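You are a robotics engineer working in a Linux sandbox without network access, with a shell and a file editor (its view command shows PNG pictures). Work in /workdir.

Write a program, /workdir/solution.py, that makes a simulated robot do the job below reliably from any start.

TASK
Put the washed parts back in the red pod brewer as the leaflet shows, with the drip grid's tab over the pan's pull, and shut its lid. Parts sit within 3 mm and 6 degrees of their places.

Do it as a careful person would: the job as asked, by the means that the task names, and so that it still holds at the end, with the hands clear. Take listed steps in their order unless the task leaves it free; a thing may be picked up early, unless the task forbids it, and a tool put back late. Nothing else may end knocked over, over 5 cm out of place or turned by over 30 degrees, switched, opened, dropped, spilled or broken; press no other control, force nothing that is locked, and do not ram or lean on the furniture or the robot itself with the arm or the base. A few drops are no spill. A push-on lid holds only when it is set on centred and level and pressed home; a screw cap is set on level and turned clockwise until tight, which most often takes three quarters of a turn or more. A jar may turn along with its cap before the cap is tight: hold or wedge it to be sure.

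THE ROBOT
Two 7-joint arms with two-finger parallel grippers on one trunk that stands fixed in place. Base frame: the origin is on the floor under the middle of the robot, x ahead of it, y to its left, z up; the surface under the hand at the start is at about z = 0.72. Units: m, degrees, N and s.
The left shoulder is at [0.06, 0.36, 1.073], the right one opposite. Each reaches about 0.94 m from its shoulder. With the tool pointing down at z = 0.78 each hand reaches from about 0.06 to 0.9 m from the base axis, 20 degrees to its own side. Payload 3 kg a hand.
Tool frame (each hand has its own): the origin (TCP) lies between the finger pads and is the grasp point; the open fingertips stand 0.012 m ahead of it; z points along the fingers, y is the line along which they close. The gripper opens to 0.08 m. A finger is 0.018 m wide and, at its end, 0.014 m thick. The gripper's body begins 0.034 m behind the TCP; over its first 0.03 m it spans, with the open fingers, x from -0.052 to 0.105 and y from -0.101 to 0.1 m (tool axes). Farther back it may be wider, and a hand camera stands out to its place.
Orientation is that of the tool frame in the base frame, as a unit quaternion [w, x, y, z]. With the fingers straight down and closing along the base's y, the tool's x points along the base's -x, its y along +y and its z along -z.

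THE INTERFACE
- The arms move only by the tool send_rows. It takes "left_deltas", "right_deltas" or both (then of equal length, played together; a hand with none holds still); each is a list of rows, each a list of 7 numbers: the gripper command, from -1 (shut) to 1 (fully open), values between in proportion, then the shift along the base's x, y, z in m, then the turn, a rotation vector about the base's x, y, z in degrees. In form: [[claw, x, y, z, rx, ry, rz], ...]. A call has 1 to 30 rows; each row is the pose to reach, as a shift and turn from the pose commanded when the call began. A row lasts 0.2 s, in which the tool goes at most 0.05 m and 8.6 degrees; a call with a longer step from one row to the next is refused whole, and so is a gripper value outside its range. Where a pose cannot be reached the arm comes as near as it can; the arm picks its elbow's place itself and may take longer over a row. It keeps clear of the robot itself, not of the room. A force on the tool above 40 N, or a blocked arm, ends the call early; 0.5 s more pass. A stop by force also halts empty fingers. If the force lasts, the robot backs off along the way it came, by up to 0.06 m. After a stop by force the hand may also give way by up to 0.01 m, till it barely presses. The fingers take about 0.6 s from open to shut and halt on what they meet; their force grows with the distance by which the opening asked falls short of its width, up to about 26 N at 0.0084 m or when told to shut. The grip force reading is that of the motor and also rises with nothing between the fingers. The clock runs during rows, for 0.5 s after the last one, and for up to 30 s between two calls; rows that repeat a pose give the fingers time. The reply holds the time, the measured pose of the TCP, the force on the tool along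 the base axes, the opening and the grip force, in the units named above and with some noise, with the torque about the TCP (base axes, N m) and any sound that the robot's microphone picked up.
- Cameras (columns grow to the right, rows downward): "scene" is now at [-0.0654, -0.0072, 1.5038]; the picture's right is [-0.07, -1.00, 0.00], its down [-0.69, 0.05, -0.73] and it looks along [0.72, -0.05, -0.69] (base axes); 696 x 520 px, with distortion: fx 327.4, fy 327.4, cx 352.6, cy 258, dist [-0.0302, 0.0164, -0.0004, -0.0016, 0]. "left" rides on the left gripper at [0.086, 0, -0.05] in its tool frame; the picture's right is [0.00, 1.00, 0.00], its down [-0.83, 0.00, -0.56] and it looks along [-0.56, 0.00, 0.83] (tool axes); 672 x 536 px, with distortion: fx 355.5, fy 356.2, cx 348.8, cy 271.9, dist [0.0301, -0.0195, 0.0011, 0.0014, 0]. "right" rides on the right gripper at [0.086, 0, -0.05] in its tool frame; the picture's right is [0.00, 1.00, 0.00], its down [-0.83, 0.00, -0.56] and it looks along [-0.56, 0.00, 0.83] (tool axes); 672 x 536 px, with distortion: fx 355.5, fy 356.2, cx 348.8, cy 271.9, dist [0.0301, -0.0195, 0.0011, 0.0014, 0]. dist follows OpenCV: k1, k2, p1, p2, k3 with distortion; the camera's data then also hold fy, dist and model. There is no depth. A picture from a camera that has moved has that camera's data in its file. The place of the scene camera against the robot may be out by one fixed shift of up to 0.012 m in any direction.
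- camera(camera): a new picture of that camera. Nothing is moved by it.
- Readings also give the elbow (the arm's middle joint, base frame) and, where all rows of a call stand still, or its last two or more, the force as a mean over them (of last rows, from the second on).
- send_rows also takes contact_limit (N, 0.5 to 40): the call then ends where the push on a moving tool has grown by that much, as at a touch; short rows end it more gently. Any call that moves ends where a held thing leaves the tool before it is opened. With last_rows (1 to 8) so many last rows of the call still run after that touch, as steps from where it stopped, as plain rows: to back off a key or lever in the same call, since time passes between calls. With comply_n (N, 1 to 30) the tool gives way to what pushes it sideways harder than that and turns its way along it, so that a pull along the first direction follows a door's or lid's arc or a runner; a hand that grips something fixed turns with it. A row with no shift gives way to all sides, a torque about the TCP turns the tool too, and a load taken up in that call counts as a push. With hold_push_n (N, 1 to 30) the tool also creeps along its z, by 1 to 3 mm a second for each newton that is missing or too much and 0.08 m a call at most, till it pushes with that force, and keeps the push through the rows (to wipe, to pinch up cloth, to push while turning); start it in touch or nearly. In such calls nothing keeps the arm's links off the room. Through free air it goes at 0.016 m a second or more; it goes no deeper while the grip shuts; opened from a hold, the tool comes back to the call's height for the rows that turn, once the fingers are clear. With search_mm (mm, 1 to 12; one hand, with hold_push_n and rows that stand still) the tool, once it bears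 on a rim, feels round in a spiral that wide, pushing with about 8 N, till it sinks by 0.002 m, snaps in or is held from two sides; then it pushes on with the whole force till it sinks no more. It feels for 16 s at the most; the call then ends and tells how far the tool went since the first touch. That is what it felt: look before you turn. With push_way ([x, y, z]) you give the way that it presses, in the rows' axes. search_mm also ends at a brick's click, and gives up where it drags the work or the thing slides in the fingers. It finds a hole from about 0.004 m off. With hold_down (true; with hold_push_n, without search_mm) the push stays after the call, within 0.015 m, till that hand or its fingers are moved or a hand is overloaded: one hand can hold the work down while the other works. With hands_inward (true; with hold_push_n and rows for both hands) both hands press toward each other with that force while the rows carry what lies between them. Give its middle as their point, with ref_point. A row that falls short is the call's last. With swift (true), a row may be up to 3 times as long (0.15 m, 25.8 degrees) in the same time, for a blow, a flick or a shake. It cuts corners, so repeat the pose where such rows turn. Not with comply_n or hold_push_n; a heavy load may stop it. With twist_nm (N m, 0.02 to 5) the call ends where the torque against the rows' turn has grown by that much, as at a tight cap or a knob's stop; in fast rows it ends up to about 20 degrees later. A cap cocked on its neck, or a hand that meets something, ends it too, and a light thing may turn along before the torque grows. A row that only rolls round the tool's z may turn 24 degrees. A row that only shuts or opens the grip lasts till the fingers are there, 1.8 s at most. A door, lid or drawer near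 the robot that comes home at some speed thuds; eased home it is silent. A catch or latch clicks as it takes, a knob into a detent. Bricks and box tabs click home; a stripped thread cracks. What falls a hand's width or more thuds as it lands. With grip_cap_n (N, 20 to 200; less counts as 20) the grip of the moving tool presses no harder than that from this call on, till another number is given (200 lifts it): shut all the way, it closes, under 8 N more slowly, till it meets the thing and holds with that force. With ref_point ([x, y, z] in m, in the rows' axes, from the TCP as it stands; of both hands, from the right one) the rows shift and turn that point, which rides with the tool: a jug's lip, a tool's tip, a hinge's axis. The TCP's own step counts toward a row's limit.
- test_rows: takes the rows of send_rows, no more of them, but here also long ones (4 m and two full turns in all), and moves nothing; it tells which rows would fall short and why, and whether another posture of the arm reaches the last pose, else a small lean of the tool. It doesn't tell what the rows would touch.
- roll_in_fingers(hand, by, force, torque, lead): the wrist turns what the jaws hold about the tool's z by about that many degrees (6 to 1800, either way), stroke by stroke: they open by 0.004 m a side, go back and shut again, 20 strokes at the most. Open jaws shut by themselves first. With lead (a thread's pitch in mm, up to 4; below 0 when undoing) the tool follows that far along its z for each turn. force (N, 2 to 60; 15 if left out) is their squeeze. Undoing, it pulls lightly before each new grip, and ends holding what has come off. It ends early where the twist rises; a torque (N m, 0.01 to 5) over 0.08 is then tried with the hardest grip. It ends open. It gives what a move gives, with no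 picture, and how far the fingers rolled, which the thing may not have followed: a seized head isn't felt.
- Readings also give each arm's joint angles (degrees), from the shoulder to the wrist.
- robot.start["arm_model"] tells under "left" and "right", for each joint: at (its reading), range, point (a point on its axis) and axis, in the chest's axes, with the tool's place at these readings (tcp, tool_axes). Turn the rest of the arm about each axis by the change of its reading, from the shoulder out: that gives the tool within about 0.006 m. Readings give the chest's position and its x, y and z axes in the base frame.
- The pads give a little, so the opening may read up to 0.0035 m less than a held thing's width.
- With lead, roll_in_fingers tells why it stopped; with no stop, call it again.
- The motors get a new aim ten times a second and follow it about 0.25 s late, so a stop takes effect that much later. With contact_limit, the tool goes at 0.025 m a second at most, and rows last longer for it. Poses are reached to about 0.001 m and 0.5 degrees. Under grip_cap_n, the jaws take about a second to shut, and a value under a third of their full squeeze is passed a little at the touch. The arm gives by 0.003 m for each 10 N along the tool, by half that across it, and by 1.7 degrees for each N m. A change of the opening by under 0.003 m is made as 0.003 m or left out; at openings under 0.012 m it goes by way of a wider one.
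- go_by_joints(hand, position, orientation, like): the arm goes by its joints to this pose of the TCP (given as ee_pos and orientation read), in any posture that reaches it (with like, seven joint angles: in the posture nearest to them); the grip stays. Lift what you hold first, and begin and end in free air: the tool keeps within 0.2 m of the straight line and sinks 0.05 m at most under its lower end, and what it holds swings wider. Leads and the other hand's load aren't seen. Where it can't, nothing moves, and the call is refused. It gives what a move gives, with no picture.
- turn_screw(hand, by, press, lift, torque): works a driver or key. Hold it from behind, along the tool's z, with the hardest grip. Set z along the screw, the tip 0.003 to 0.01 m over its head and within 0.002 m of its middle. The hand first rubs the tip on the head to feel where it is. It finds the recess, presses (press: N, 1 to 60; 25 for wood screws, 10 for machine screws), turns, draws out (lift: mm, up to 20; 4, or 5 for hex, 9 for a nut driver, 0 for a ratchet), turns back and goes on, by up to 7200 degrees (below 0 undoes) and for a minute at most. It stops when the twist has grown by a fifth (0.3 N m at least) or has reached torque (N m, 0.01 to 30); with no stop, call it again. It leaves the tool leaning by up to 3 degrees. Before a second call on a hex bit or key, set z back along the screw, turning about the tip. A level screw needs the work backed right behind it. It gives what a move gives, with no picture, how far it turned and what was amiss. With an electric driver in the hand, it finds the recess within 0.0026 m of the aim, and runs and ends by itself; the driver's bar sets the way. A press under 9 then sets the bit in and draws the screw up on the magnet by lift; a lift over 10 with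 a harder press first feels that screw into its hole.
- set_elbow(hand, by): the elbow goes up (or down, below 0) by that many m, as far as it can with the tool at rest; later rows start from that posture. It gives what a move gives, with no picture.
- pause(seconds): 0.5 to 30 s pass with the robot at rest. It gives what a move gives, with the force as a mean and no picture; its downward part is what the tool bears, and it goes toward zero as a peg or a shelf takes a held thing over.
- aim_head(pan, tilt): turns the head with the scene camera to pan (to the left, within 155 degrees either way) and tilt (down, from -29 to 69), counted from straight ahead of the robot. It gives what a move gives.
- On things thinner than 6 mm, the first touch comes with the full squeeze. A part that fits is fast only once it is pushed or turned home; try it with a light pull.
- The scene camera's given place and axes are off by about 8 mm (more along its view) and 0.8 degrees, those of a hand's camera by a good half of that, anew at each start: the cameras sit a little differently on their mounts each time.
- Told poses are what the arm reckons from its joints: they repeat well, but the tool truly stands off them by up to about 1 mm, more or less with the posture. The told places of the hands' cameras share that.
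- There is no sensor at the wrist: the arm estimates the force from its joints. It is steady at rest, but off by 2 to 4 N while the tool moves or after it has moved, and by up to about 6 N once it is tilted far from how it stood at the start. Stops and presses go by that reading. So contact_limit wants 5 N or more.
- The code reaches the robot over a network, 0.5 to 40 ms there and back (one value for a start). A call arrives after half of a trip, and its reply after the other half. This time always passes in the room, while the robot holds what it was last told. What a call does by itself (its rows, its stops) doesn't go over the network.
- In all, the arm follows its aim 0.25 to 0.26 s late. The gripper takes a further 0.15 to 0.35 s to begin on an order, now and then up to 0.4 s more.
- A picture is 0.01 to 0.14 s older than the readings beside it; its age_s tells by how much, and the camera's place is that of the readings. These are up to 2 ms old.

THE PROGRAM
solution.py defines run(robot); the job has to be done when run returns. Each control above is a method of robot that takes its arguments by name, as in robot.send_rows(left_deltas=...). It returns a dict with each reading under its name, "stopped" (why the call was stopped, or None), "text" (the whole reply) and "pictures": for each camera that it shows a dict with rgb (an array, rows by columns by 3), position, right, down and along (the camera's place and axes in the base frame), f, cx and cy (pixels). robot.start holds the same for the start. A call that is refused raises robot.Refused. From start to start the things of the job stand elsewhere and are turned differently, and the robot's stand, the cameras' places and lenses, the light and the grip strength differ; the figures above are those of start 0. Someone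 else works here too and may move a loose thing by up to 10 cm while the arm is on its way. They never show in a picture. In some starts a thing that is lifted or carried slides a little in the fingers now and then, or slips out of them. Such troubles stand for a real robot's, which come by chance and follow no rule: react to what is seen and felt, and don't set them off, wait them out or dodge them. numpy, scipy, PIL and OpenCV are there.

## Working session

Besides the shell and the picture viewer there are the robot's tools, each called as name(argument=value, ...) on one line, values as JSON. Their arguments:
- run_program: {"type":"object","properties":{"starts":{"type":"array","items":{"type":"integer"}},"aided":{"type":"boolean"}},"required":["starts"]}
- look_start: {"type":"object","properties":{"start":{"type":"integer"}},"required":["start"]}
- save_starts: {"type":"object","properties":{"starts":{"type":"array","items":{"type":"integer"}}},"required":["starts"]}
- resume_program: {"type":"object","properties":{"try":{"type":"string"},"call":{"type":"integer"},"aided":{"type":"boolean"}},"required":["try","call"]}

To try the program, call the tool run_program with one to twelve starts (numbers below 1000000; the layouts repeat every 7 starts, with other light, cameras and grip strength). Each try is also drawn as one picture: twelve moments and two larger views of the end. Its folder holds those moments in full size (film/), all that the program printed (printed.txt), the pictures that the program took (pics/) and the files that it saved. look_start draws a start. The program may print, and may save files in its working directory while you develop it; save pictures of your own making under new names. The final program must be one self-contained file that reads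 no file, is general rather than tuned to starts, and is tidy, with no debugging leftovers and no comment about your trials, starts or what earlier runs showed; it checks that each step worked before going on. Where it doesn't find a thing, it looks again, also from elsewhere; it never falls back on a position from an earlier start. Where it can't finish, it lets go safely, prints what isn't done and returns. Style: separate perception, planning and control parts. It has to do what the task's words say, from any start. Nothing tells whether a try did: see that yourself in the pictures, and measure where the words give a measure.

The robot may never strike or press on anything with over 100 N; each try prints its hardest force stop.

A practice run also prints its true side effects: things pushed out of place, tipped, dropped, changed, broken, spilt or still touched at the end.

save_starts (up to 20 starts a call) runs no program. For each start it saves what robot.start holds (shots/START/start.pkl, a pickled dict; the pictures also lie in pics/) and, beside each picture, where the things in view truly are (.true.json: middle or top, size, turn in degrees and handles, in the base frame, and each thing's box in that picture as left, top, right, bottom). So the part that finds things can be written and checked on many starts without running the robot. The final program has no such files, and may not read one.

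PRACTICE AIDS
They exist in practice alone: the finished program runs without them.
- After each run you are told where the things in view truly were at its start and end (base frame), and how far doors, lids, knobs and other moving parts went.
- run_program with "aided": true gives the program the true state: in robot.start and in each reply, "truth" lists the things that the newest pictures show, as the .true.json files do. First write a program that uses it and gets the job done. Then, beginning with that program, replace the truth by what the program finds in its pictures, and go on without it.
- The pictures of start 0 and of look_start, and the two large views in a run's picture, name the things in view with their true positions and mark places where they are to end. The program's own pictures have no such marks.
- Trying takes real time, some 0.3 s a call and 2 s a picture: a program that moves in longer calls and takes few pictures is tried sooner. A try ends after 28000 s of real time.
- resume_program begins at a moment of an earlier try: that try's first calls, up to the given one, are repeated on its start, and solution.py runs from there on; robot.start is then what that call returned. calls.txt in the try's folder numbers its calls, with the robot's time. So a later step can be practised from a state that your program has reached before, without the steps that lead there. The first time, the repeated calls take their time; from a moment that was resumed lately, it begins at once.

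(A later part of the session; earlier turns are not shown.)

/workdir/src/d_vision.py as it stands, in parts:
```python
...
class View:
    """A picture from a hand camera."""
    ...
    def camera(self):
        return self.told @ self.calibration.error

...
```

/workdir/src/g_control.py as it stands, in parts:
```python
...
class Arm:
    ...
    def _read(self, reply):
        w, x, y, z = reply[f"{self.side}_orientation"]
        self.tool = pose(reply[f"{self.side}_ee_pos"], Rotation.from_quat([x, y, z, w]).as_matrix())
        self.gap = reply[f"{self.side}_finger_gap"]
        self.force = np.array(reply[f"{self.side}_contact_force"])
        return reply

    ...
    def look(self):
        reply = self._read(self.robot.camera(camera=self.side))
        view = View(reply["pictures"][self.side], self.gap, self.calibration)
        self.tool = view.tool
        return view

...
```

```bash
cd /workdir && cat src/h_job.py dev/hook.py dev/build.sh dev/core.py dev/mont.py
```

```text
# ======================================================================================
# The job
# ======================================================================================

TABLE_HEIGHT = 0.72
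AREAS = {"left": ((0.52, 1.0), (-0.16, 0.48)), "right": ((0.52, 1.0), (-0.56, 0.08))}
OUTWARD = {"left": 1, "right": -1}


class Job:
    def __init__(self, robot):
        self.arms = {side: Arm(robot, side) for side in OUTWARD}
        self.table = TABLE_HEIGHT
        self.bodies = {}

    def scenery(self, *without):
        bodies = [body for kind, body in self.bodies.items() if kind not in without]
        if BREWER in self.bodies:
            bodies.append(Body(LID.shape, self.bodies[BREWER].frame @ HINGE @ turn("y", LID_OPEN)))
        return bodies

    def travel(self, arm, goal, held=None, pace=1.0):
        load = Body(held.shape, inverse(arm.tool) @ self.bodies[held].frame) if held else None
        way = Space(arm.side, arm.gap, self.scenery(held), self.table, load).route(arm.tool, goal)
        if way is None:
            raise Trouble("no free way")
        for waypoint in way:
            arm.move(waypoint, pace)
        if held:
            self.bodies[held].frame = arm.tool @ load.frame

    def overview(self, side):
        return tool_pose((0.58, 0.26 * OUTWARD[side], 1.09), 0, -8)

    def park(self, arm):
        self.travel(arm, tool_pose((0.42, 0.38 * OUTWARD[arm.side], 1.08), 0, 0))

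    def survey(self, arm):
        arm.move(shift(z=max(0, 1.09 - arm.tool[2, 3])) @ arm.tool)
        arm.move(self.overview(arm.side))
        view = arm.look()
        if BREWER not in self.bodies:
            quality, frame = find_on_table(view, BREWER, self.table, [], ((0.58, 0.86), (-0.2, 0.16)))
            self.bodies[BREWER] = Body(BREWER.shape, frame)
            print('brewer', quality)
        brewer = self.bodies[BREWER]
        views = [view]
        out = OUTWARD[arm.side]
        for distance, heading, lean in ((0.33, -80, 8), (0.30, -45, 28), (0.33, 0, 12), (0.40, -25, -8)):
            target = looking_at(apply(brewer.frame, (0, 0, 0.11)), distance, yaw_of(brewer.frame) + heading * out, lean)
            self.travel(arm, target)
            views.append(arm.look())
        first = arm.side == 'left'
        unknown = Unknown(brewer, spread((0.02, 0.02, 0.003), (0.1, 0.1, 5)))
        fit(views, [unknown], self.scenery(BREWER), (18, 12, 8, 5, 3, 2.5), arm.calibration)
        print('calib', [round(support([v], brewer, self.scenery()), 2) for v in views], np.round(to_twist(arm.calibration.error) * ([1e3] * 3 + [57.3] * 3), 2), arm.calibration.bleed, brewer.frame[:3, 3], yaw_of(brewer.frame))
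        self.table = brewer.frame[2, 3]

    def find_parts(self, arm, kinds):
        self.travel(arm, self.overview(arm.side))
        view = arm.look()
        for kind in kinds:
            self.bodies.pop(kind, None)
        for kind in kinds:
            quality, frame = find_on_table(view, kind, self.table, self.scenery(), AREAS[arm.side])
            print('found', kind.name, round(quality, 2), None if frame is None else (np.round(frame[:3, 3], 4), round(yaw_of(frame), 1)))
            if quality > 0.6:
                self.bodies[kind] = Body(kind.shape, frame)

    def pick(self, arm, kind, grips):
        body = self.bodies[kind]
        for _ in range(3):
            choice = choose_grip(arm.side, kind, body.frame, grips, self.scenery(kind), self.table)
            if choice is None:
                raise Trouble("no grip")
            grip, body.frame, tool = choice
            local = inverse(body.frame) @ tool
            self.travel(arm, STAND_OFF @ tool)
            view = arm.look()
            quality, frame = refine_on_table(view, kind, [body.frame], self.scenery(kind))
            print('close look', kind.name, round(quality, 2), frame is not None and np.round(to_twist(inverse(body.frame) @ frame) * ([1e3] * 3 + [57.3] * 3), 1))
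            if quality < 0.6:
                raise Trouble("the part is gone")
            body.frame = frame
            break
        tool = body.frame @ local
        arm.set_opening(grip.opening)
        arm.move(shift(z=0.035) @ tool)
        if arm.feel(tool[:3, 3] - arm.tool[:3, 3]):
            raise Trouble("touched")
        hold = inverse(arm.tool) @ body.frame
        arm.set_opening(0)
        print('gap', arm.gap, 'wanted', grip.width)
        if abs(arm.gap - grip.width) > 0.005:
            raise Trouble("missed")
        arm.move(shift(z=0.025) @ arm.tool, 0.3)
        body.frame = arm.tool @ hold
        self.measure(arm, kind)

    def measure(self, arm, kind):
        body, brewer = self.bodies[kind], self.bodies[BREWER]
        hold = inverse(arm.tool) @ body.frame
        view = arm.look()
        body.frame = view.tool @ hold
        others = self.scenery(kind)
        matcher = Matcher(view, kind, 2)
        shifts = lattice(0.008, 0.001, view.tool[:3, 0], view.tool[:3, 2])
        scored = [matcher.best(view.tool @ turn("y", a) @ hold, shifts, others) for a in np.arange(-12, 12.1, 1.5)]
        results = []
        for frame in [body.frame] + leading(scored, 2, 0.003):
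            trial = Body(kind.shape, frame)
            fit([view], [Unknown(trial, IN_FINGERS, view.tool)], others, (8, 5, 3, 2.5))
            results.append((support([view], trial, others), trial.frame))
        quality, body.frame = max(results, key=lambda r: r[0])
        before = brewer.frame.copy()
        fit([view], [Unknown(brewer, STEADY)], self.scenery(BREWER), (5, 3, 2.5))
        F = [1e3] * 3 + [57.3] * 3
        print('held', kind.name, [round(r[0], 2) for r in results], 'slip', np.round(to_twist(inverse(view.tool) @ body.frame @ inverse(hold)) * F, 1), 'brewer', round(support([view], brewer, self.scenery()), 2), np.round(to_twist(inverse(before) @ brewer.frame) * F, 1),
              'at', np.round(to_twist(inverse(brewer.frame) @ body.frame) * F, 1))
        return view

    def carry(self, arm, kind, offset, limit=None):
        body = self.bodies[kind]
        hold = inverse(arm.tool) @ body.frame
        met = arm.feel(offset, limit) if limit else arm.move(pose(offset) @ arm.tool, 0.4)
        body.frame = arm.tool @ hold
        return met

    def line_up(self, arm, kind, target):
        body = self.bodies[kind]
        for _ in range(6):
            self.measure(arm, kind)
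            goal = self.bodies[BREWER].frame @ target
            hold = inverse(arm.tool) @ body.frame
            error = to_twist(inverse(goal) @ body.frame)
            turned = np.degrees(np.linalg.norm(error[3:5] if kind.period == 0 else error[3:])) > 0.5
            if not turned and np.linalg.norm(error[:2]) < 0.0004 and abs(error[2]) < 0.001:
                return
            arm.move(goal @ inverse(hold) if turned else pose(goal[:3, 3] - body.frame[:3, 3]) @ arm.tool)
            body.frame = arm.tool @ hold

    def insert(self, arm, step):
        kind, body, brewer = step.kind, self.bodies[step.kind], self.bodies[BREWER]
        entry = pose(step.entry) @ step.place
        hold = inverse(arm.tool) @ body.frame
        self.travel(arm, brewer.frame @ shift(z=0.012) @ entry @ inverse(hold), kind, 0.6)
        self.line_up(arm, kind, entry)
        stages = {PAN: [(-0.04, 0, 0.0005), (0.003, 0, 0.0005)], FILTER: [(0, 0, 0.09), (0, 0, 0.02), (0, 0, -0.003)]}.get(kind, [(0, 0, -0.003)])
        for stage in stages:
            goal = brewer.frame @ shift(*stage) @ step.place
            met = self.carry(arm, kind, goal[:3, 3] - body.frame[:3, 3], 6)
            print('stage', stage, met, arm.force, np.round(to_twist(inverse(brewer.frame @ step.place) @ body.frame)[:3] * 1e3, 1))
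            self.measure(arm, kind)
        arm.set_opening(step.grip.opening - 0.004)
        arm.move(arm.tool @ shift(z=-0.05), 0.5)
        view = arm.look()
        fit([view], [Unknown(body, ANYHOW), Unknown(brewer, STEADY)], self.scenery(kind, BREWER), (8, 5, 3, 2.5))
        print('placed', kind.name, round(support([view], body, self.scenery()), 2), np.round(to_twist(inverse(brewer.frame) @ body.frame) * ([1e3] * 3 + [57.3] * 3), 1))

    def run(self):
        left, right = self.arms["left"], self.arms["right"]
        right.move(shift(z=max(0, 1.09 - right.tool[2, 3])) @ right.tool)
        self.park(right)
        self.survey(left)
        self.find_parts(left, [PAN, HOLDER, GRID])
        self.park(left)
        self.survey(right)
        self.find_parts(right, [FILTER, COVER, TANK])
        for step in STEPS:
            arm = self.arms[step.side]
            other = left if arm is right else right
            self.park(other)
            try:
                self.pick(arm, step.kind, [step.grip])
                self.insert(arm, step)
            except (Trouble, KeyError) as trouble:
                print('TROUBLE', step.kind.name, trouble)
                arm.set_opening(step.grip.opening)
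                arm.move(shift(z=0.05) @ arm.tool)
        self.park(left)


def run(robot):
    Job(robot).run()


# ---- development only ----
import pickle as _pk, builtins as _bi, time as _tm
np.set_printoptions(suppress=True, linewidth=200)
_n=[0]; _look=Arm.look; _JOB=[None]; _init=Job.__init__
def _newinit(self,robot): _init(self,robot); _JOB[0]=self
Job.__init__=_newinit
def _newlook(self):
    v=_look(self); _n[0]+=1; J=_JOB[0]
    _pk.dump(dict(rgb=np.round(v.rgb*255).astype(np.uint8),position=v.told[:3,3],right=v.told[:3,0],down=v.told[:3,1],along=v.told[:3,2],f=v.focal[0],fy=v.focal[1],cx=v.centre[0],cy=v.centre[1],dist=v.lens,gap=self.gap,side=self.side,error=self.calibration.error,bleed=self.calibration.bleed,table=J.table,bodies={k.name:b.frame for k,b in J.bodies.items()}),open(f'v{_n[0]:03d}.pkl','wb'))
    _bi.print(f'[v{_n[0]} t={self._t:.0f}]',end=' '); return v
Arm.look=_newlook
_rd=Arm._read
def _newread(self,reply):
    self._t=reply['time_s']
    if reply.get('stopped') and 'contact' not in str(reply['stopped']) : _bi.print('<<stop',self._t,reply['stopped'],'>>')
    snd=[l for l in reply.get('text','').split('\n') if 'sound' in l or 'heard' in l]
    if snd: _bi.print('<<',self._t,snd,'>>')
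    return _rd(self,reply)
Arm._read=_newread
cd /workdir; cat src/[a-y]_*.py > solution.py; [ "$1" = final ] || cat dev/hook.py $1 >> solution.py; python3 -m py_compile solution.py; rm -rf __pycache__
import sys,glob,pickle,json,os,time
sys.path.insert(0,'/workdir/dev')
for f in sorted(glob.glob('/workdir/src/[a-y]_*.py')): exec(compile(open(f).read(),f,'exec'))
from mont import mont,gam
KINDS={'red pod brewer':BREWER,'pod holder':HOLDER,'slim water tank':TANK,'water filter':FILTER,'tank cover':COVER,'black drip pan':PAN,'drip grid':GRID}
OFF={BREWER:(0,.036),PAN:(.0125,0)}
def true_frames(things):
    return {KINDS[t['name']]:flat(*t['centre'][:2],t['foot_top_z'][0],t['yaw']+90)@shift(*OFF.get(KINDS[t['name']],(0,0))) for t in things if t['name'] in KINDS}
def draw(view,edges,sc=2,g=.7,h=260):
    im=cv2.resize(gam((view.rgb*255).astype(np.uint8),g),None,fx=sc,fy=sc,interpolation=cv2.INTER_CUBIC)
    for e in edges:
        for i,p in enumerate(e.pixel):
            q=(p+.5)*sc-.5; ok=e.found[i] and abs(e.offset[i])<1
            cv2.circle(im,tuple(np.round(q*8).astype(int)),10,(0,255,0) if ok else ((255,255,0) if e.found[i] else (255,0,255)),-1,cv2.LINE_AA,3)
    if h:
        P=np.vstack([e.pixel for e in edges]); c=(P.min(0)+P.max(0))/2*sc
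        c=np.clip(c,h,np.array(im.shape[1::-1])-h).astype(int); im=im[c[1]-h:c[1]+h,c[0]-h:c[0]+h]
    return np.ascontiguousarray(im[::-1,::-1])
import sys,pickle,cv2,numpy as np
def load(f): return pickle.load(open(f,'rb'))
def gam(im,g=0.6): return (255*(im/255.)**g).astype(np.uint8)
def mont(ims,cols,out):
    h=max(i.shape[0] for i in ims);w=max(i.shape[1] for i in ims)
    rows=(len(ims)+cols-1)//cols
    W=np.zeros((rows*h,cols*w,3),np.uint8)
    for k,i in enumerate(ims): W[k//cols*h:k//cols*h+i.shape[0],k%cols*w:k%cols*w+i.shape[1]]=i
    cv2.imwrite(out,W[...,::-1])
if __name__=='__main__':
    d=sys.argv[1]; cols=int(sys.argv[2]); half=int(sys.argv[3]); sc=float(sys.argv[4]); g=float(sys.argv[5])
    ims=[]
    for n in sys.argv[6:]:
        try: im=load(f'{d}/{n}.pkl')['rgb']
        except FileNotFoundError: continue
        im=im[max(0,272-half):272+half,max(0,349-half):349+half][::-1,::-1]
        im=cv2.resize(gam(im,g),None,fx=sc,fy=sc,interpolation=cv2.INTER_CUBIC); cv2.putText(im,n,(3,14),0,.5,(255,0,0),1); ims.append(im)
    mont(ims,cols,'/workdir/dev/m.png')
```

```bash
cd /workdir && python3 - <<'E'
import re
p='src/g_control.py'; s=open(p).read()
s=s.replace('''        reply = self._read(self.robot.camera(camera=self.side))
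        view = View(reply["pictures"][self.side], self.gap, self.calibration)
''','''        picture = self.robot.camera(camera=self.side)["pictures"][self.side]
        view = View(picture, self.gap, self.calibration)
''')
open(p,'w').write(s)
E
bash dev/build.sh; cat runs/007_start1/printed.txt | tail -20; cat runs/007_start1/calls.txt
```

```text
  File "<frozen runpy>", line 203, in _run_module_as_main
  File "<frozen runpy>", line 88, in _run_code
  File "solution.py", line 1048, in run
    Job(robot).run()
    ~~~~~~~~~~~~~~^^
  File "solution.py", line 1028, in run
    self.survey(left)
    ~~~~~~~~~~~^^^^^^
  File "solution.py", line 905, in survey
    view = arm.look()
  File "solution.py", line 1058, in _newlook
    v=_look(self); _n[0]+=1; J=_JOB[0]
  File "solution.py", line 832, in look
    reply = self._read(self.robot.camera(camera=self.side))
  File "solution.py", line 1064, in _newread
    self._t=reply['time_s']
            ~~~~~^^^^^^^^^^
KeyError: 'time_s'
1 1.2 s send_rows
2 3.5 s send_rows
3 4.6 s send_rows
4 6.1 s send_rows
5 6.1 s camera
```

run_program(starts=[1], aided=true)

```text
start 1: the program ran to its end; ended at 227 s after 124 calls; force stops 0; side effects: none; picture: runs/008_start1/film.png
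truly, at the start (base frame, m): red pod brewer middle [0.728, -0.026, 0.833], turned -96.0 degrees; pod holder middle [0.601, 0.131, 0.752], turned -106.0 degrees; slim water tank middle [0.862, -0.385, 0.8], turned -93.0 degrees; water filter middle [0.625, -0.242, 0.793], turned -53.0 degrees; tank cover middle [0.739, -0.252, 0.733], turned 19.0 degrees; black drip pan middle [0.672, 0.265, 0.733], turned -47.0 degrees; drip grid middle [0.841, 0.191, 0.73], turned -114.0 degrees; red pod brewer lid middle [0.762, 0.007, 0.992], turned to 105.0 degrees (shut 0.0, open 105.0)
truly, at the end (base frame, m): red pod brewer middle [0.729, -0.026, 0.833], turned -96.0 degrees; pod holder middle [0.625, 0.13, 0.752], turned -105.0 degrees; slim water tank middle [0.762, -0.088, 0.812], turned -96.0 degrees; water filter middle [0.763, -0.086, 0.814], turned -13.0 degrees; tank cover middle [0.708, -0.202, 0.733], turned 65.0 degrees; black drip pan middle [0.666, 0.017, 0.745], turned -96.0 degrees; drip grid middle [0.862, 0.112, 0.73], turned -113.0 degrees
truly, parts that move: red pod brewer lid turns from 0 (shut) to 105 (open) degrees: 105 at the start, 105 to 105 on the way, 105 at the end
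 -93.4   9.7   0.1  -0.7  -0. ]
[v27 t=145] placed water tank 0.76 [ 42.8 -91.6  10.1   0.7  -1.1   0.2]
[v28 t=149] close look water filter 1.0 [-0.2 -0.7 -0.1 -0.   0.   0.1]
gap 0.0192 wanted 0.02
[v29 t=158] held water filter [0.91, 0.91, 0.85] slip [ 0.5  0.3 -0.6 -0.  -0.3  0. ] brewer 0.52 [ 0.3 -0.1 -0.1  0.   0.   0. ] at [ -81.1 -262.    25.5    0.3    0.   -39. ]
[v30 t=166] held water filter [0.73, 0.74, 0.76] slip [ 0.2  0.  -0.   0.  -0.1 -0. ] brewer 0.97 [-0.3 -0.   0.1 -0.  -0.   0. ] at [ 40.7 -94.2 192.7   0.1   0.4  -0. ]
[v31 t=167] held water filter [0.73, 0.73, 0.73] slip [ 0.8 -0.  -0.4 -0.  -0.4 -0. ] brewer 0.99 [-0.1  0.1 -0.2  0.  -0.  -0. ] at [ 40.3 -93.5 181.3   0.5   0.4  -0. ]
[v32 t=169] held water filter [0.73, 0.73, 0.73] slip [-0.7  0.   0.3  0.   0.3 -0. ] brewer 1.0 [ 0.  -0.1  0.1 -0.   0.   0. ] at [ 40.3 -93.5 181.   -0.2  -0.2   0.5]
stage (0, 0, 0.09) False [0.3 0.3 0.7] [-1.2  0.5 90.3]
[v33 t=175] held water filter [0.97, 0.97, 0.97] slip [-0.7 -0.   0.1  0.   1.3 -0. ] brewer 0.86 [-0.1  0.1  0.1  0.   0.   0. ] at [ 39.2 -96.2 105.4  -1.5  -0.2   0.4]
stage (0, 0, 0.02) False [0.9 0.8 0.9] [ 0.1  0.2 19.1]
[v34 t=181] held water filter [0.17, 0.19, 0.19] slip [-6.8  0.1  3.4 -0.1  1.8  0. ] brewer 0.4 [ 0.1 -0.3 -0.1  0.   0.  -0. ] at [ 40.  -90.5  33.1  -3.3  -0.2   0.5]
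<<stop 183.1 stopped in row 7 (right hand): the force on the tool changed by as much as was asked; the commanded pose now lies on the row's line, as far along as the tool got >>
stage (0, 0, -0.003) True [ 0.6  0.3 -0.2] [-0.6  2.   4.8]
[v35 t=183] held water filter [0.0, 0.0, 0.0] slip [-0.  -0.  -0.1  0.  -0.   0. ] brewer 0.36 [ 0.  -0.  -0.1  0.   0.  -0. ] at [ 39.8 -92.1  20.   -3.3  -0.1   0.5]
[v36 t=187] placed water filter 0.0 [ 39.7 -92.3  19.8  -3.3  -0.1   0.5]
[v37 t=194] close look tank cover 1.0 [-0.4  0.3 -0.3  0.   0.   0. ]
gap 0.0491 wanted 0.047
[v38 t=203] held tank cover [0.93, 0.93, 0.93] slip [-0.9  0.4  0.1  0.  -0.1 -0. ] brewer 0.12 [-0.   0.   0.3 -0.  -0.   0. ] at [  35.9 -258.2   24.1   -0.     0.1  -65. ]
<<stop 207.3 stopped in row 17 (right hand): the held thing left the tool; the commanded pose is now the measured one >>
<< 207.3 ['heard: thud'] >>
TROUBLE tank cover the right arm stopped: stopped in row 17 (right hand): the held thing left the tool; the commanded pose is now the measured one
[v39 t=220] close look pod holder 0.06 [-10.4 -11.3  -0.    0.   -0.   -0. ]
TROUBLE pod holder the part is gone
```

```bash
cd /workdir && cat runs/008_start1/printed.txt | cut -c1-260; ls runs/008_start1 runs/008_start1/film
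```

```text
[v1 t=6] brewer 0.9181286549707602
[v2 t=13] [v3 t=16] [v4 t=20] [v5 t=23] calib [0.93, 0.97, 0.87, 0.95, 0.98] [-2.2  -0.    1.86 -0.25  0.08  0.07] 0.25621027564061694 [0.73186526 0.0098268  0.71965792] -6.146595292808651
[v6 t=26] found drip pan 0.95 (array([0.6808, 0.2733, 0.7197]), 42.9)
found pod holder 1.0 (array([0.6018, 0.1307, 0.7195]), -0.2)
found drip grid 0.98 (array([0.8409, 0.1909, 0.7199]), -23.9)
[v7 t=39] [v8 t=44] [v9 t=47] [v10 t=51] [v11 t=54] calib [0.84, 0.91, 0.87, 0.96, 0.98] [-2.06  1.06 -7.34 -0.21 -0.03 -0.03] 0.2768139809111942 [0.73185909 0.00992078 0.71994108] -6.1275779141557125
[v12 t=57] found water filter 0.96 (array([ 0.6253, -0.2419,  0.72  ]), 0.1)
found tank cover 1.0 (array([ 0.7391, -0.2516,  0.72  ]), -71.4)
found water tank 0.95 (array([ 0.8608, -0.3843,  0.7201]), -4.3)
[v13 t=67] close look drip pan 0.96 [ 1.  -0.1  0.3  0.   0.   0. ]
gap 0.032 wanted 0.031
[v14 t=77] held drip pan [0.66, 0.66, 0.35] slip [-0.1 -0.  -0.7  0.1  0.1 -0. ] brewer 0.0 [ 0.  0.  0. -0.  0.  0.] at [-78.3 257.   25.6  -0.1   0.2  49. ]
[v15 t=87] held drip pan [0.59, 0.31, 0.26] slip [ 0.2 -0.2  0.4 -0.2 -0.  -0. ] brewer 0.13 [ 0.2  0.1  0.4  0.   0.  -0. ] at [-94.3  -0.5  38.5   0.4  -0.2  -0.2]
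[v16 t=89] held drip pan [0.63, 0.35, 0.26] slip [ 0. -0. -0. -0.  0. -0.] brewer 0.07 [ 0.  -0.  -0.1  0.   0.  -0. ] at [-93.8   0.2  27.2   0.4  -0.2  -0.1]
stage (-0.04, 0, 0.0005) False [-0.7 -0.1 -0.7] [-39.2   0.1   0.7]
[v17 t=90] held drip pan [0.68, 0.31, 0.68] slip [-0.2 -0.  -0.3  0.   0.2 -0. ] brewer 0.0 [ 0.  0.  0. -0.  0. -0.] at [-93.3  -0.1  12.6   0.4   0.   -0.1]
<<stop 94.5 stopped in row 15 (left hand): the force on the tool changed by as much as was asked; the commanded pose now lies on the row's line, as far along as the tool got >>
stage (0.003, 0, 0.0005) True [-1.8  0.9  3.5] [0.8 0.8 0.8]
[v18 t=94] held drip pan [0.37, 0.09, 0.09] slip [ 0.   0.  -0.   0.1 -0.1 -0. ] brewer 0.12 [ 0.3  0.1 -0.  -0.  -0.   0. ] at [-53.6   0.7  12.7   0.8   0.1   0.3]
[v19 t=98] placed drip pan 0.94 [-53.4   0.3  11.8  -0.4   0.1   0.4]
[v20 t=108] close look drip grid 0.32 [18.8 -5.  -0.   0.  -0.   0. ]
TROUBLE drip grid the part is gone
[v21 t=121] close look water tank 0.93 [ 0.7 -1.  -0.4 -0.  -0.   1.1]
gap 0.0031 wanted 0.003
[v22 t=131] held water tank [0.94, 0.94, 0.55] slip [-1.2  0.7  1.4  0.1 -0.1  0.2] brewer 0.36 [ 0.1  0.1  0.2 -0.  -0.   0. ] at [ 169.4 -378.5   24.2    0.     0.     2.8]
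[v23 t=136] held water tank [0.95, 0.95, 0.95] slip [ 0.2  0.1  0.4  0.2 -0.1 -0.1] brewer 0.69 [-0.2 -0.7  0.   0.  -0.  -0. ] at [ 40.9 -92.3  41.1   0.   -0.1   0.4]
[v24 t=137] held water tank [0.93, 0.93, 0.93] slip [-0.  -0.1  0.1 -0.2  0.2  0. ] brewer 0.6 [-0.2  0.1 -0.1 -0.   0.  -0. ] at [ 40.6 -94.8  30.6  -0.1  -0.3  -0.1]
[v25 t=138] held water tank [0.93, 0.93, 0.93] slip [-0.  -0.  -0.1 -0.   0.   0. ] brewer 0.62 [ 0. -0. -0.  0.  0. -0.] at [ 40.3 -93.6  29.8  -0.1  -0.3  -0.1]
stage (0, 0, -0.003) False [-0.2 -0.2  1.1] [-0.4  0.3 -2.4]
[v26 t=141] held water tank [0.74, 0.74, 0.76] slip [ 0.2  0.1  0.4  0.4 -0.2 -0.2] brewer 0.51 [ 0.1 -0.2 -0.1 -0.  -0.   0. ] at [ 41.4 -93.4   9.7   0.1  -0.7  -0. ]
[v27 t=145] placed water tank 0.76 [ 42.8 -91.6  10.1   0.7  -1.1   0.2]
[v28 t=149] close look water filter 1.0 [-0.2 -0.7 -0.1 -0.   0.   0.1]
gap 0.0192 wanted 0.02
[v29 t=158] held water filter [0.91, 0.91, 0.85] slip [ 0.5  0.3 -0.6 -0.  -0.3  0. ] brewer 0.52 [ 0.3 -0.1 -0.1  0.   0.   0. ] at [ -81.1 -262.    25.5    0.3    0.   -39. ]
[v30 t=166] held water filter [0.73, 0.74, 0.76] slip [ 0.2  0.  -0.   0.  -0.1 -0. ] brewer 0.97 [-0.3 -0.   0.1 -0.  -0.   0. ] at [ 40.7 -94.2 192.7   0.1   0.4  -0. ]
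[v31 t=167] held water filter [0.73, 0.73, 0.73] slip [ 0.8 -0.  -0.4 -0.  -0.4 -0. ] brewer 0.99 [-0.1  0.1 -0.2  0.  -0.  -0. ] at [ 40.3 -93.5 181.3   0.5   0.4  -0. ]
[v32 t=169] held water filter [0.73, 0.73, 0.73] slip [-0.7  0.   0.3  0.   0.3 -0. ] brewer 1.0 [ 0.  -0.1  0.1 -0.   0.   0. ] at [ 40.3 -93.5 181.   -0.2  -0.2   0.5]
stage (0, 0, 0.09) False [0.3 0.3 0.7] [-1.2  0.5 90.3]
[v33 t=175] held water filter [0.97, 0.97, 0.97] slip [-0.7 -0.   0.1  0.   1.3 -0. ] brewer 0.86 [-0.1  0.1  0.1  0.   0.   0. ] at [ 39.2 -96.2 105.4  -1.5  -0.2   0.4]
stage (0, 0, 0.02) False [0.9 0.8 0.9] [ 0.1  0.2 19.1]
[v34 t=181] held water filter [0.17, 0.19, 0.19] slip [-6.8  0.1  3.4 -0.1  1.8  0. ] brewer 0.4 [ 0.1 -0.3 -0.1  0.   0.  -0. ] at [ 40.  -90.5  33.1  -3.3  -0.2   0.5]
<<stop 183.1 stopped in row 7 (right hand): the force on the tool changed by as much as was asked; the commanded pose now lies on the row's line, as far along as the tool got >>
stage (0, 0, -0.003) True [ 0.6  0.3 -0.2] [-0.6  2.   4.8]
[v35 t=183] held water filter [0.0, 0.0, 0.0] slip [-0.  -0.  -0.1  0.  -0.   0. ] brewer 0.36 [ 0.  -0.  -0.1  0.   0.  -0. ] at [ 39.8 -92.1  20.   -3.3  -0.1   0.5]
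[v36 t=187] placed water filter 0.0 [ 39.7 -92.3  19.8  -3.3  -0.1   0.5]
[v37 t=194] close look tank cover 1.0 [-0.4  0.3 -0.3  0.   0.   0. ]
gap 0.0491 wanted 0.047
[v38 t=203] held tank cover [0.93, 0.93, 0.93] slip [-0.9  0.4  0.1  0.  -0.1 -0. ] brewer 0.12 [-0.   0.   0.3 -0.  -0.   0. ] at [  35.9 -258.2   24.1   -0.     0.1  -65. ]
<<stop 207.3 stopped in row 17 (right hand): the held thing left the tool; the commanded pose is now the measured one >>
<< 207.3 ['heard: thud'] >>
TROUBLE tank cover the right arm stopped: stopped in row 17 (right hand): the held thing left the tool; the commanded pose is now the measured one
[v39 t=220] close look pod holder 0.06 [-10.4 -11.3  -0.    0.   -0.   -0. ]
TROUBLE pod holder the part is gone
runs/008_start1:
calls.txt
film
film.png
pics
printed.txt
solution.py
v001.pkl
v002.pkl
v003.pkl
v004.pkl
v005.pkl
v006.pkl
v007.pkl
v008.pkl
v009.pkl
v010.pkl
v011.pkl
v012.pkl
v013.pkl
v014.pkl
v015.pkl
v016.pkl
v017.pkl
v018.pkl
v019.pkl
v020.pkl
v021.pkl
v022.pkl
v023.pkl
v024.pkl
v025.pkl
v026.pkl
v027.pkl
v028.pkl
v029.pkl
v030.pkl
v031.pkl
v032.pkl
v033.pkl
v034.pkl
v035.pkl
v036.pkl
v037.pkl
v038.pkl
v039.pkl

runs/008_start1/film:
00_0s.png
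01_20s.png
02_36s.png
03_57s.png
04_75s.png
05_89s.png
06_106s.png
07_123s.png
08_146s.png
09_175s.png
10_196s.png
11_227s.png
```

View /workdir/runs/008_start1/film.png

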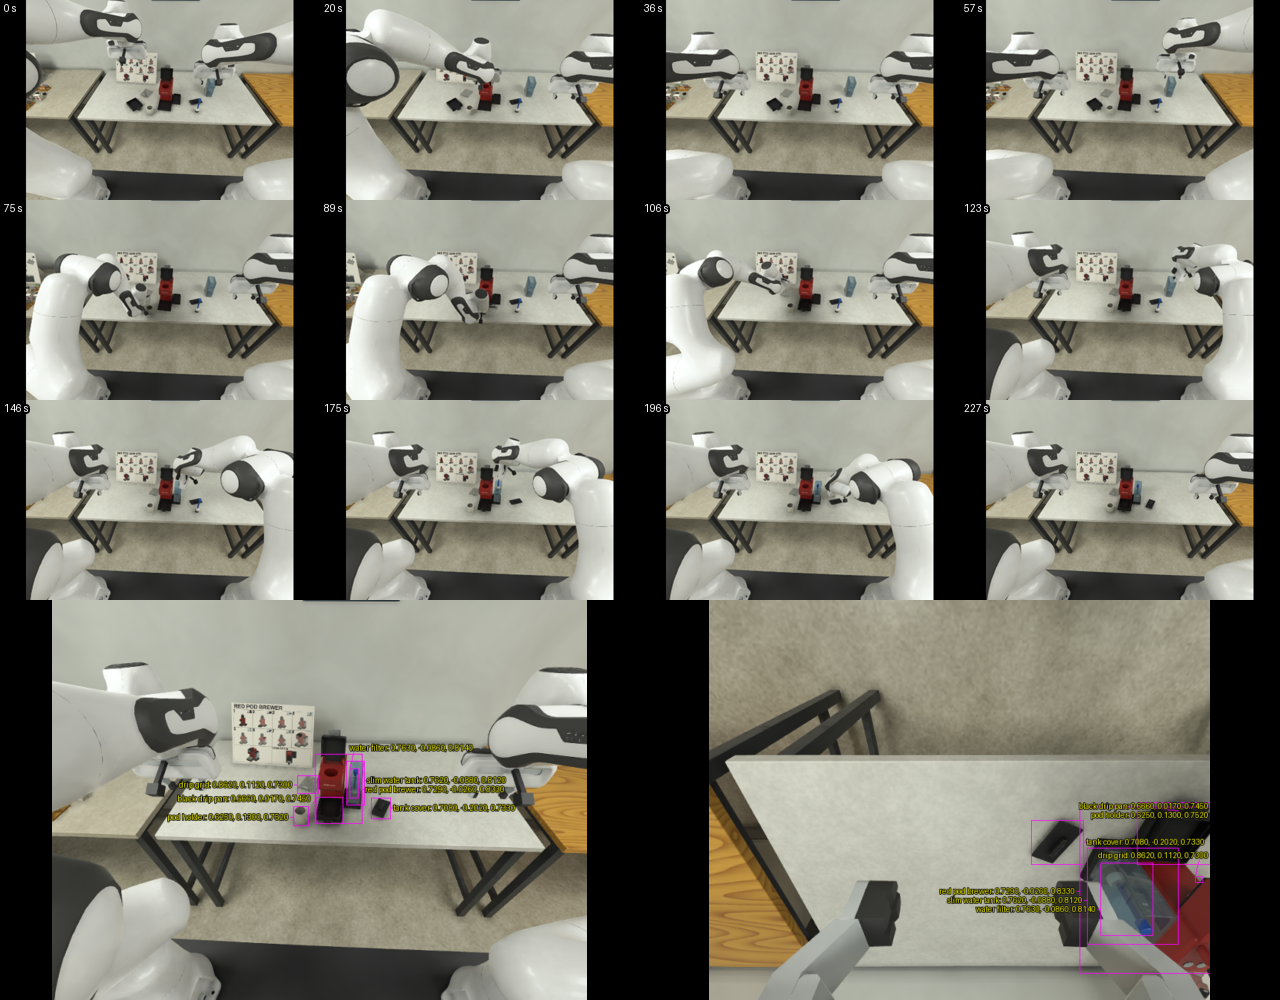

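```bash
cd /workdir && python3 dev/mont.py runs/008_start1 3 330 0.9 0.6 v014 v015 v016 v017 v018 v019
```

```text
(no output)
```

View /workdir/dev/m.png

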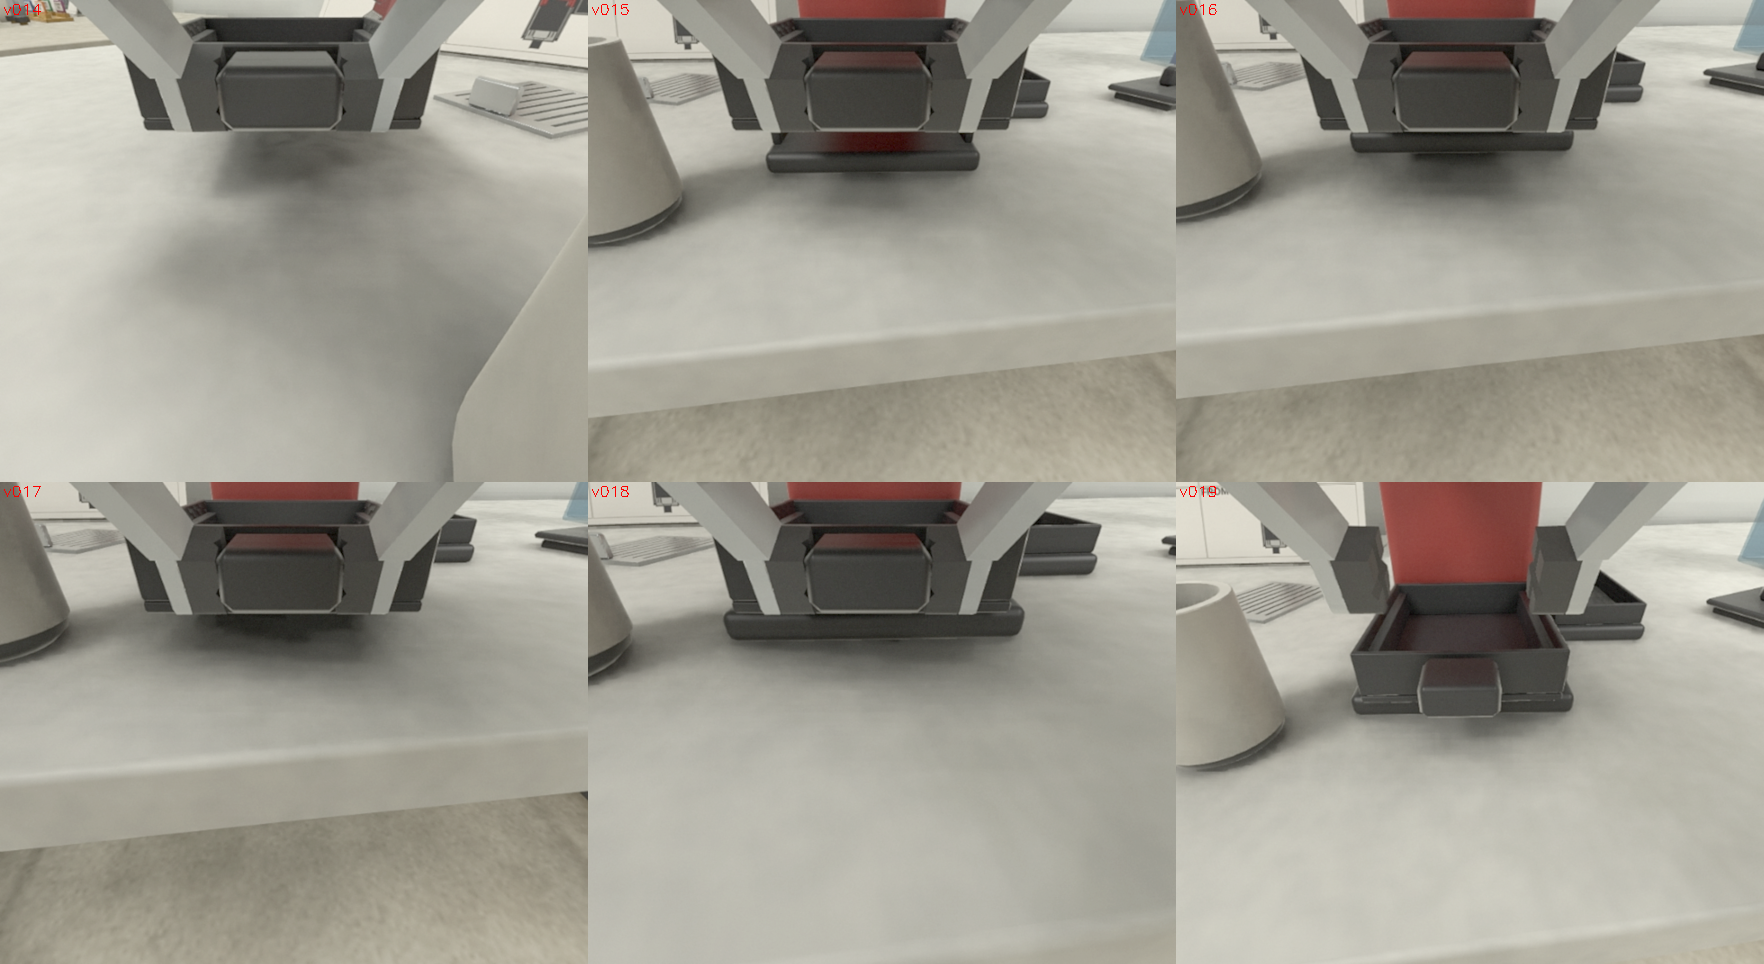

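```bash
cd /workdir && python3 dev/mont.py runs/008_start1 3 330 0.9 0.7 v020 v021 v022 v023 v026 v027 && cp dev/m.png dev/m1.png && python3 dev/mont.py runs/008_start1 3 330 0.9 0.7 v028 v029 v032 v033 v034 v035 v036 v037 v038
```

```text
(no output)
```

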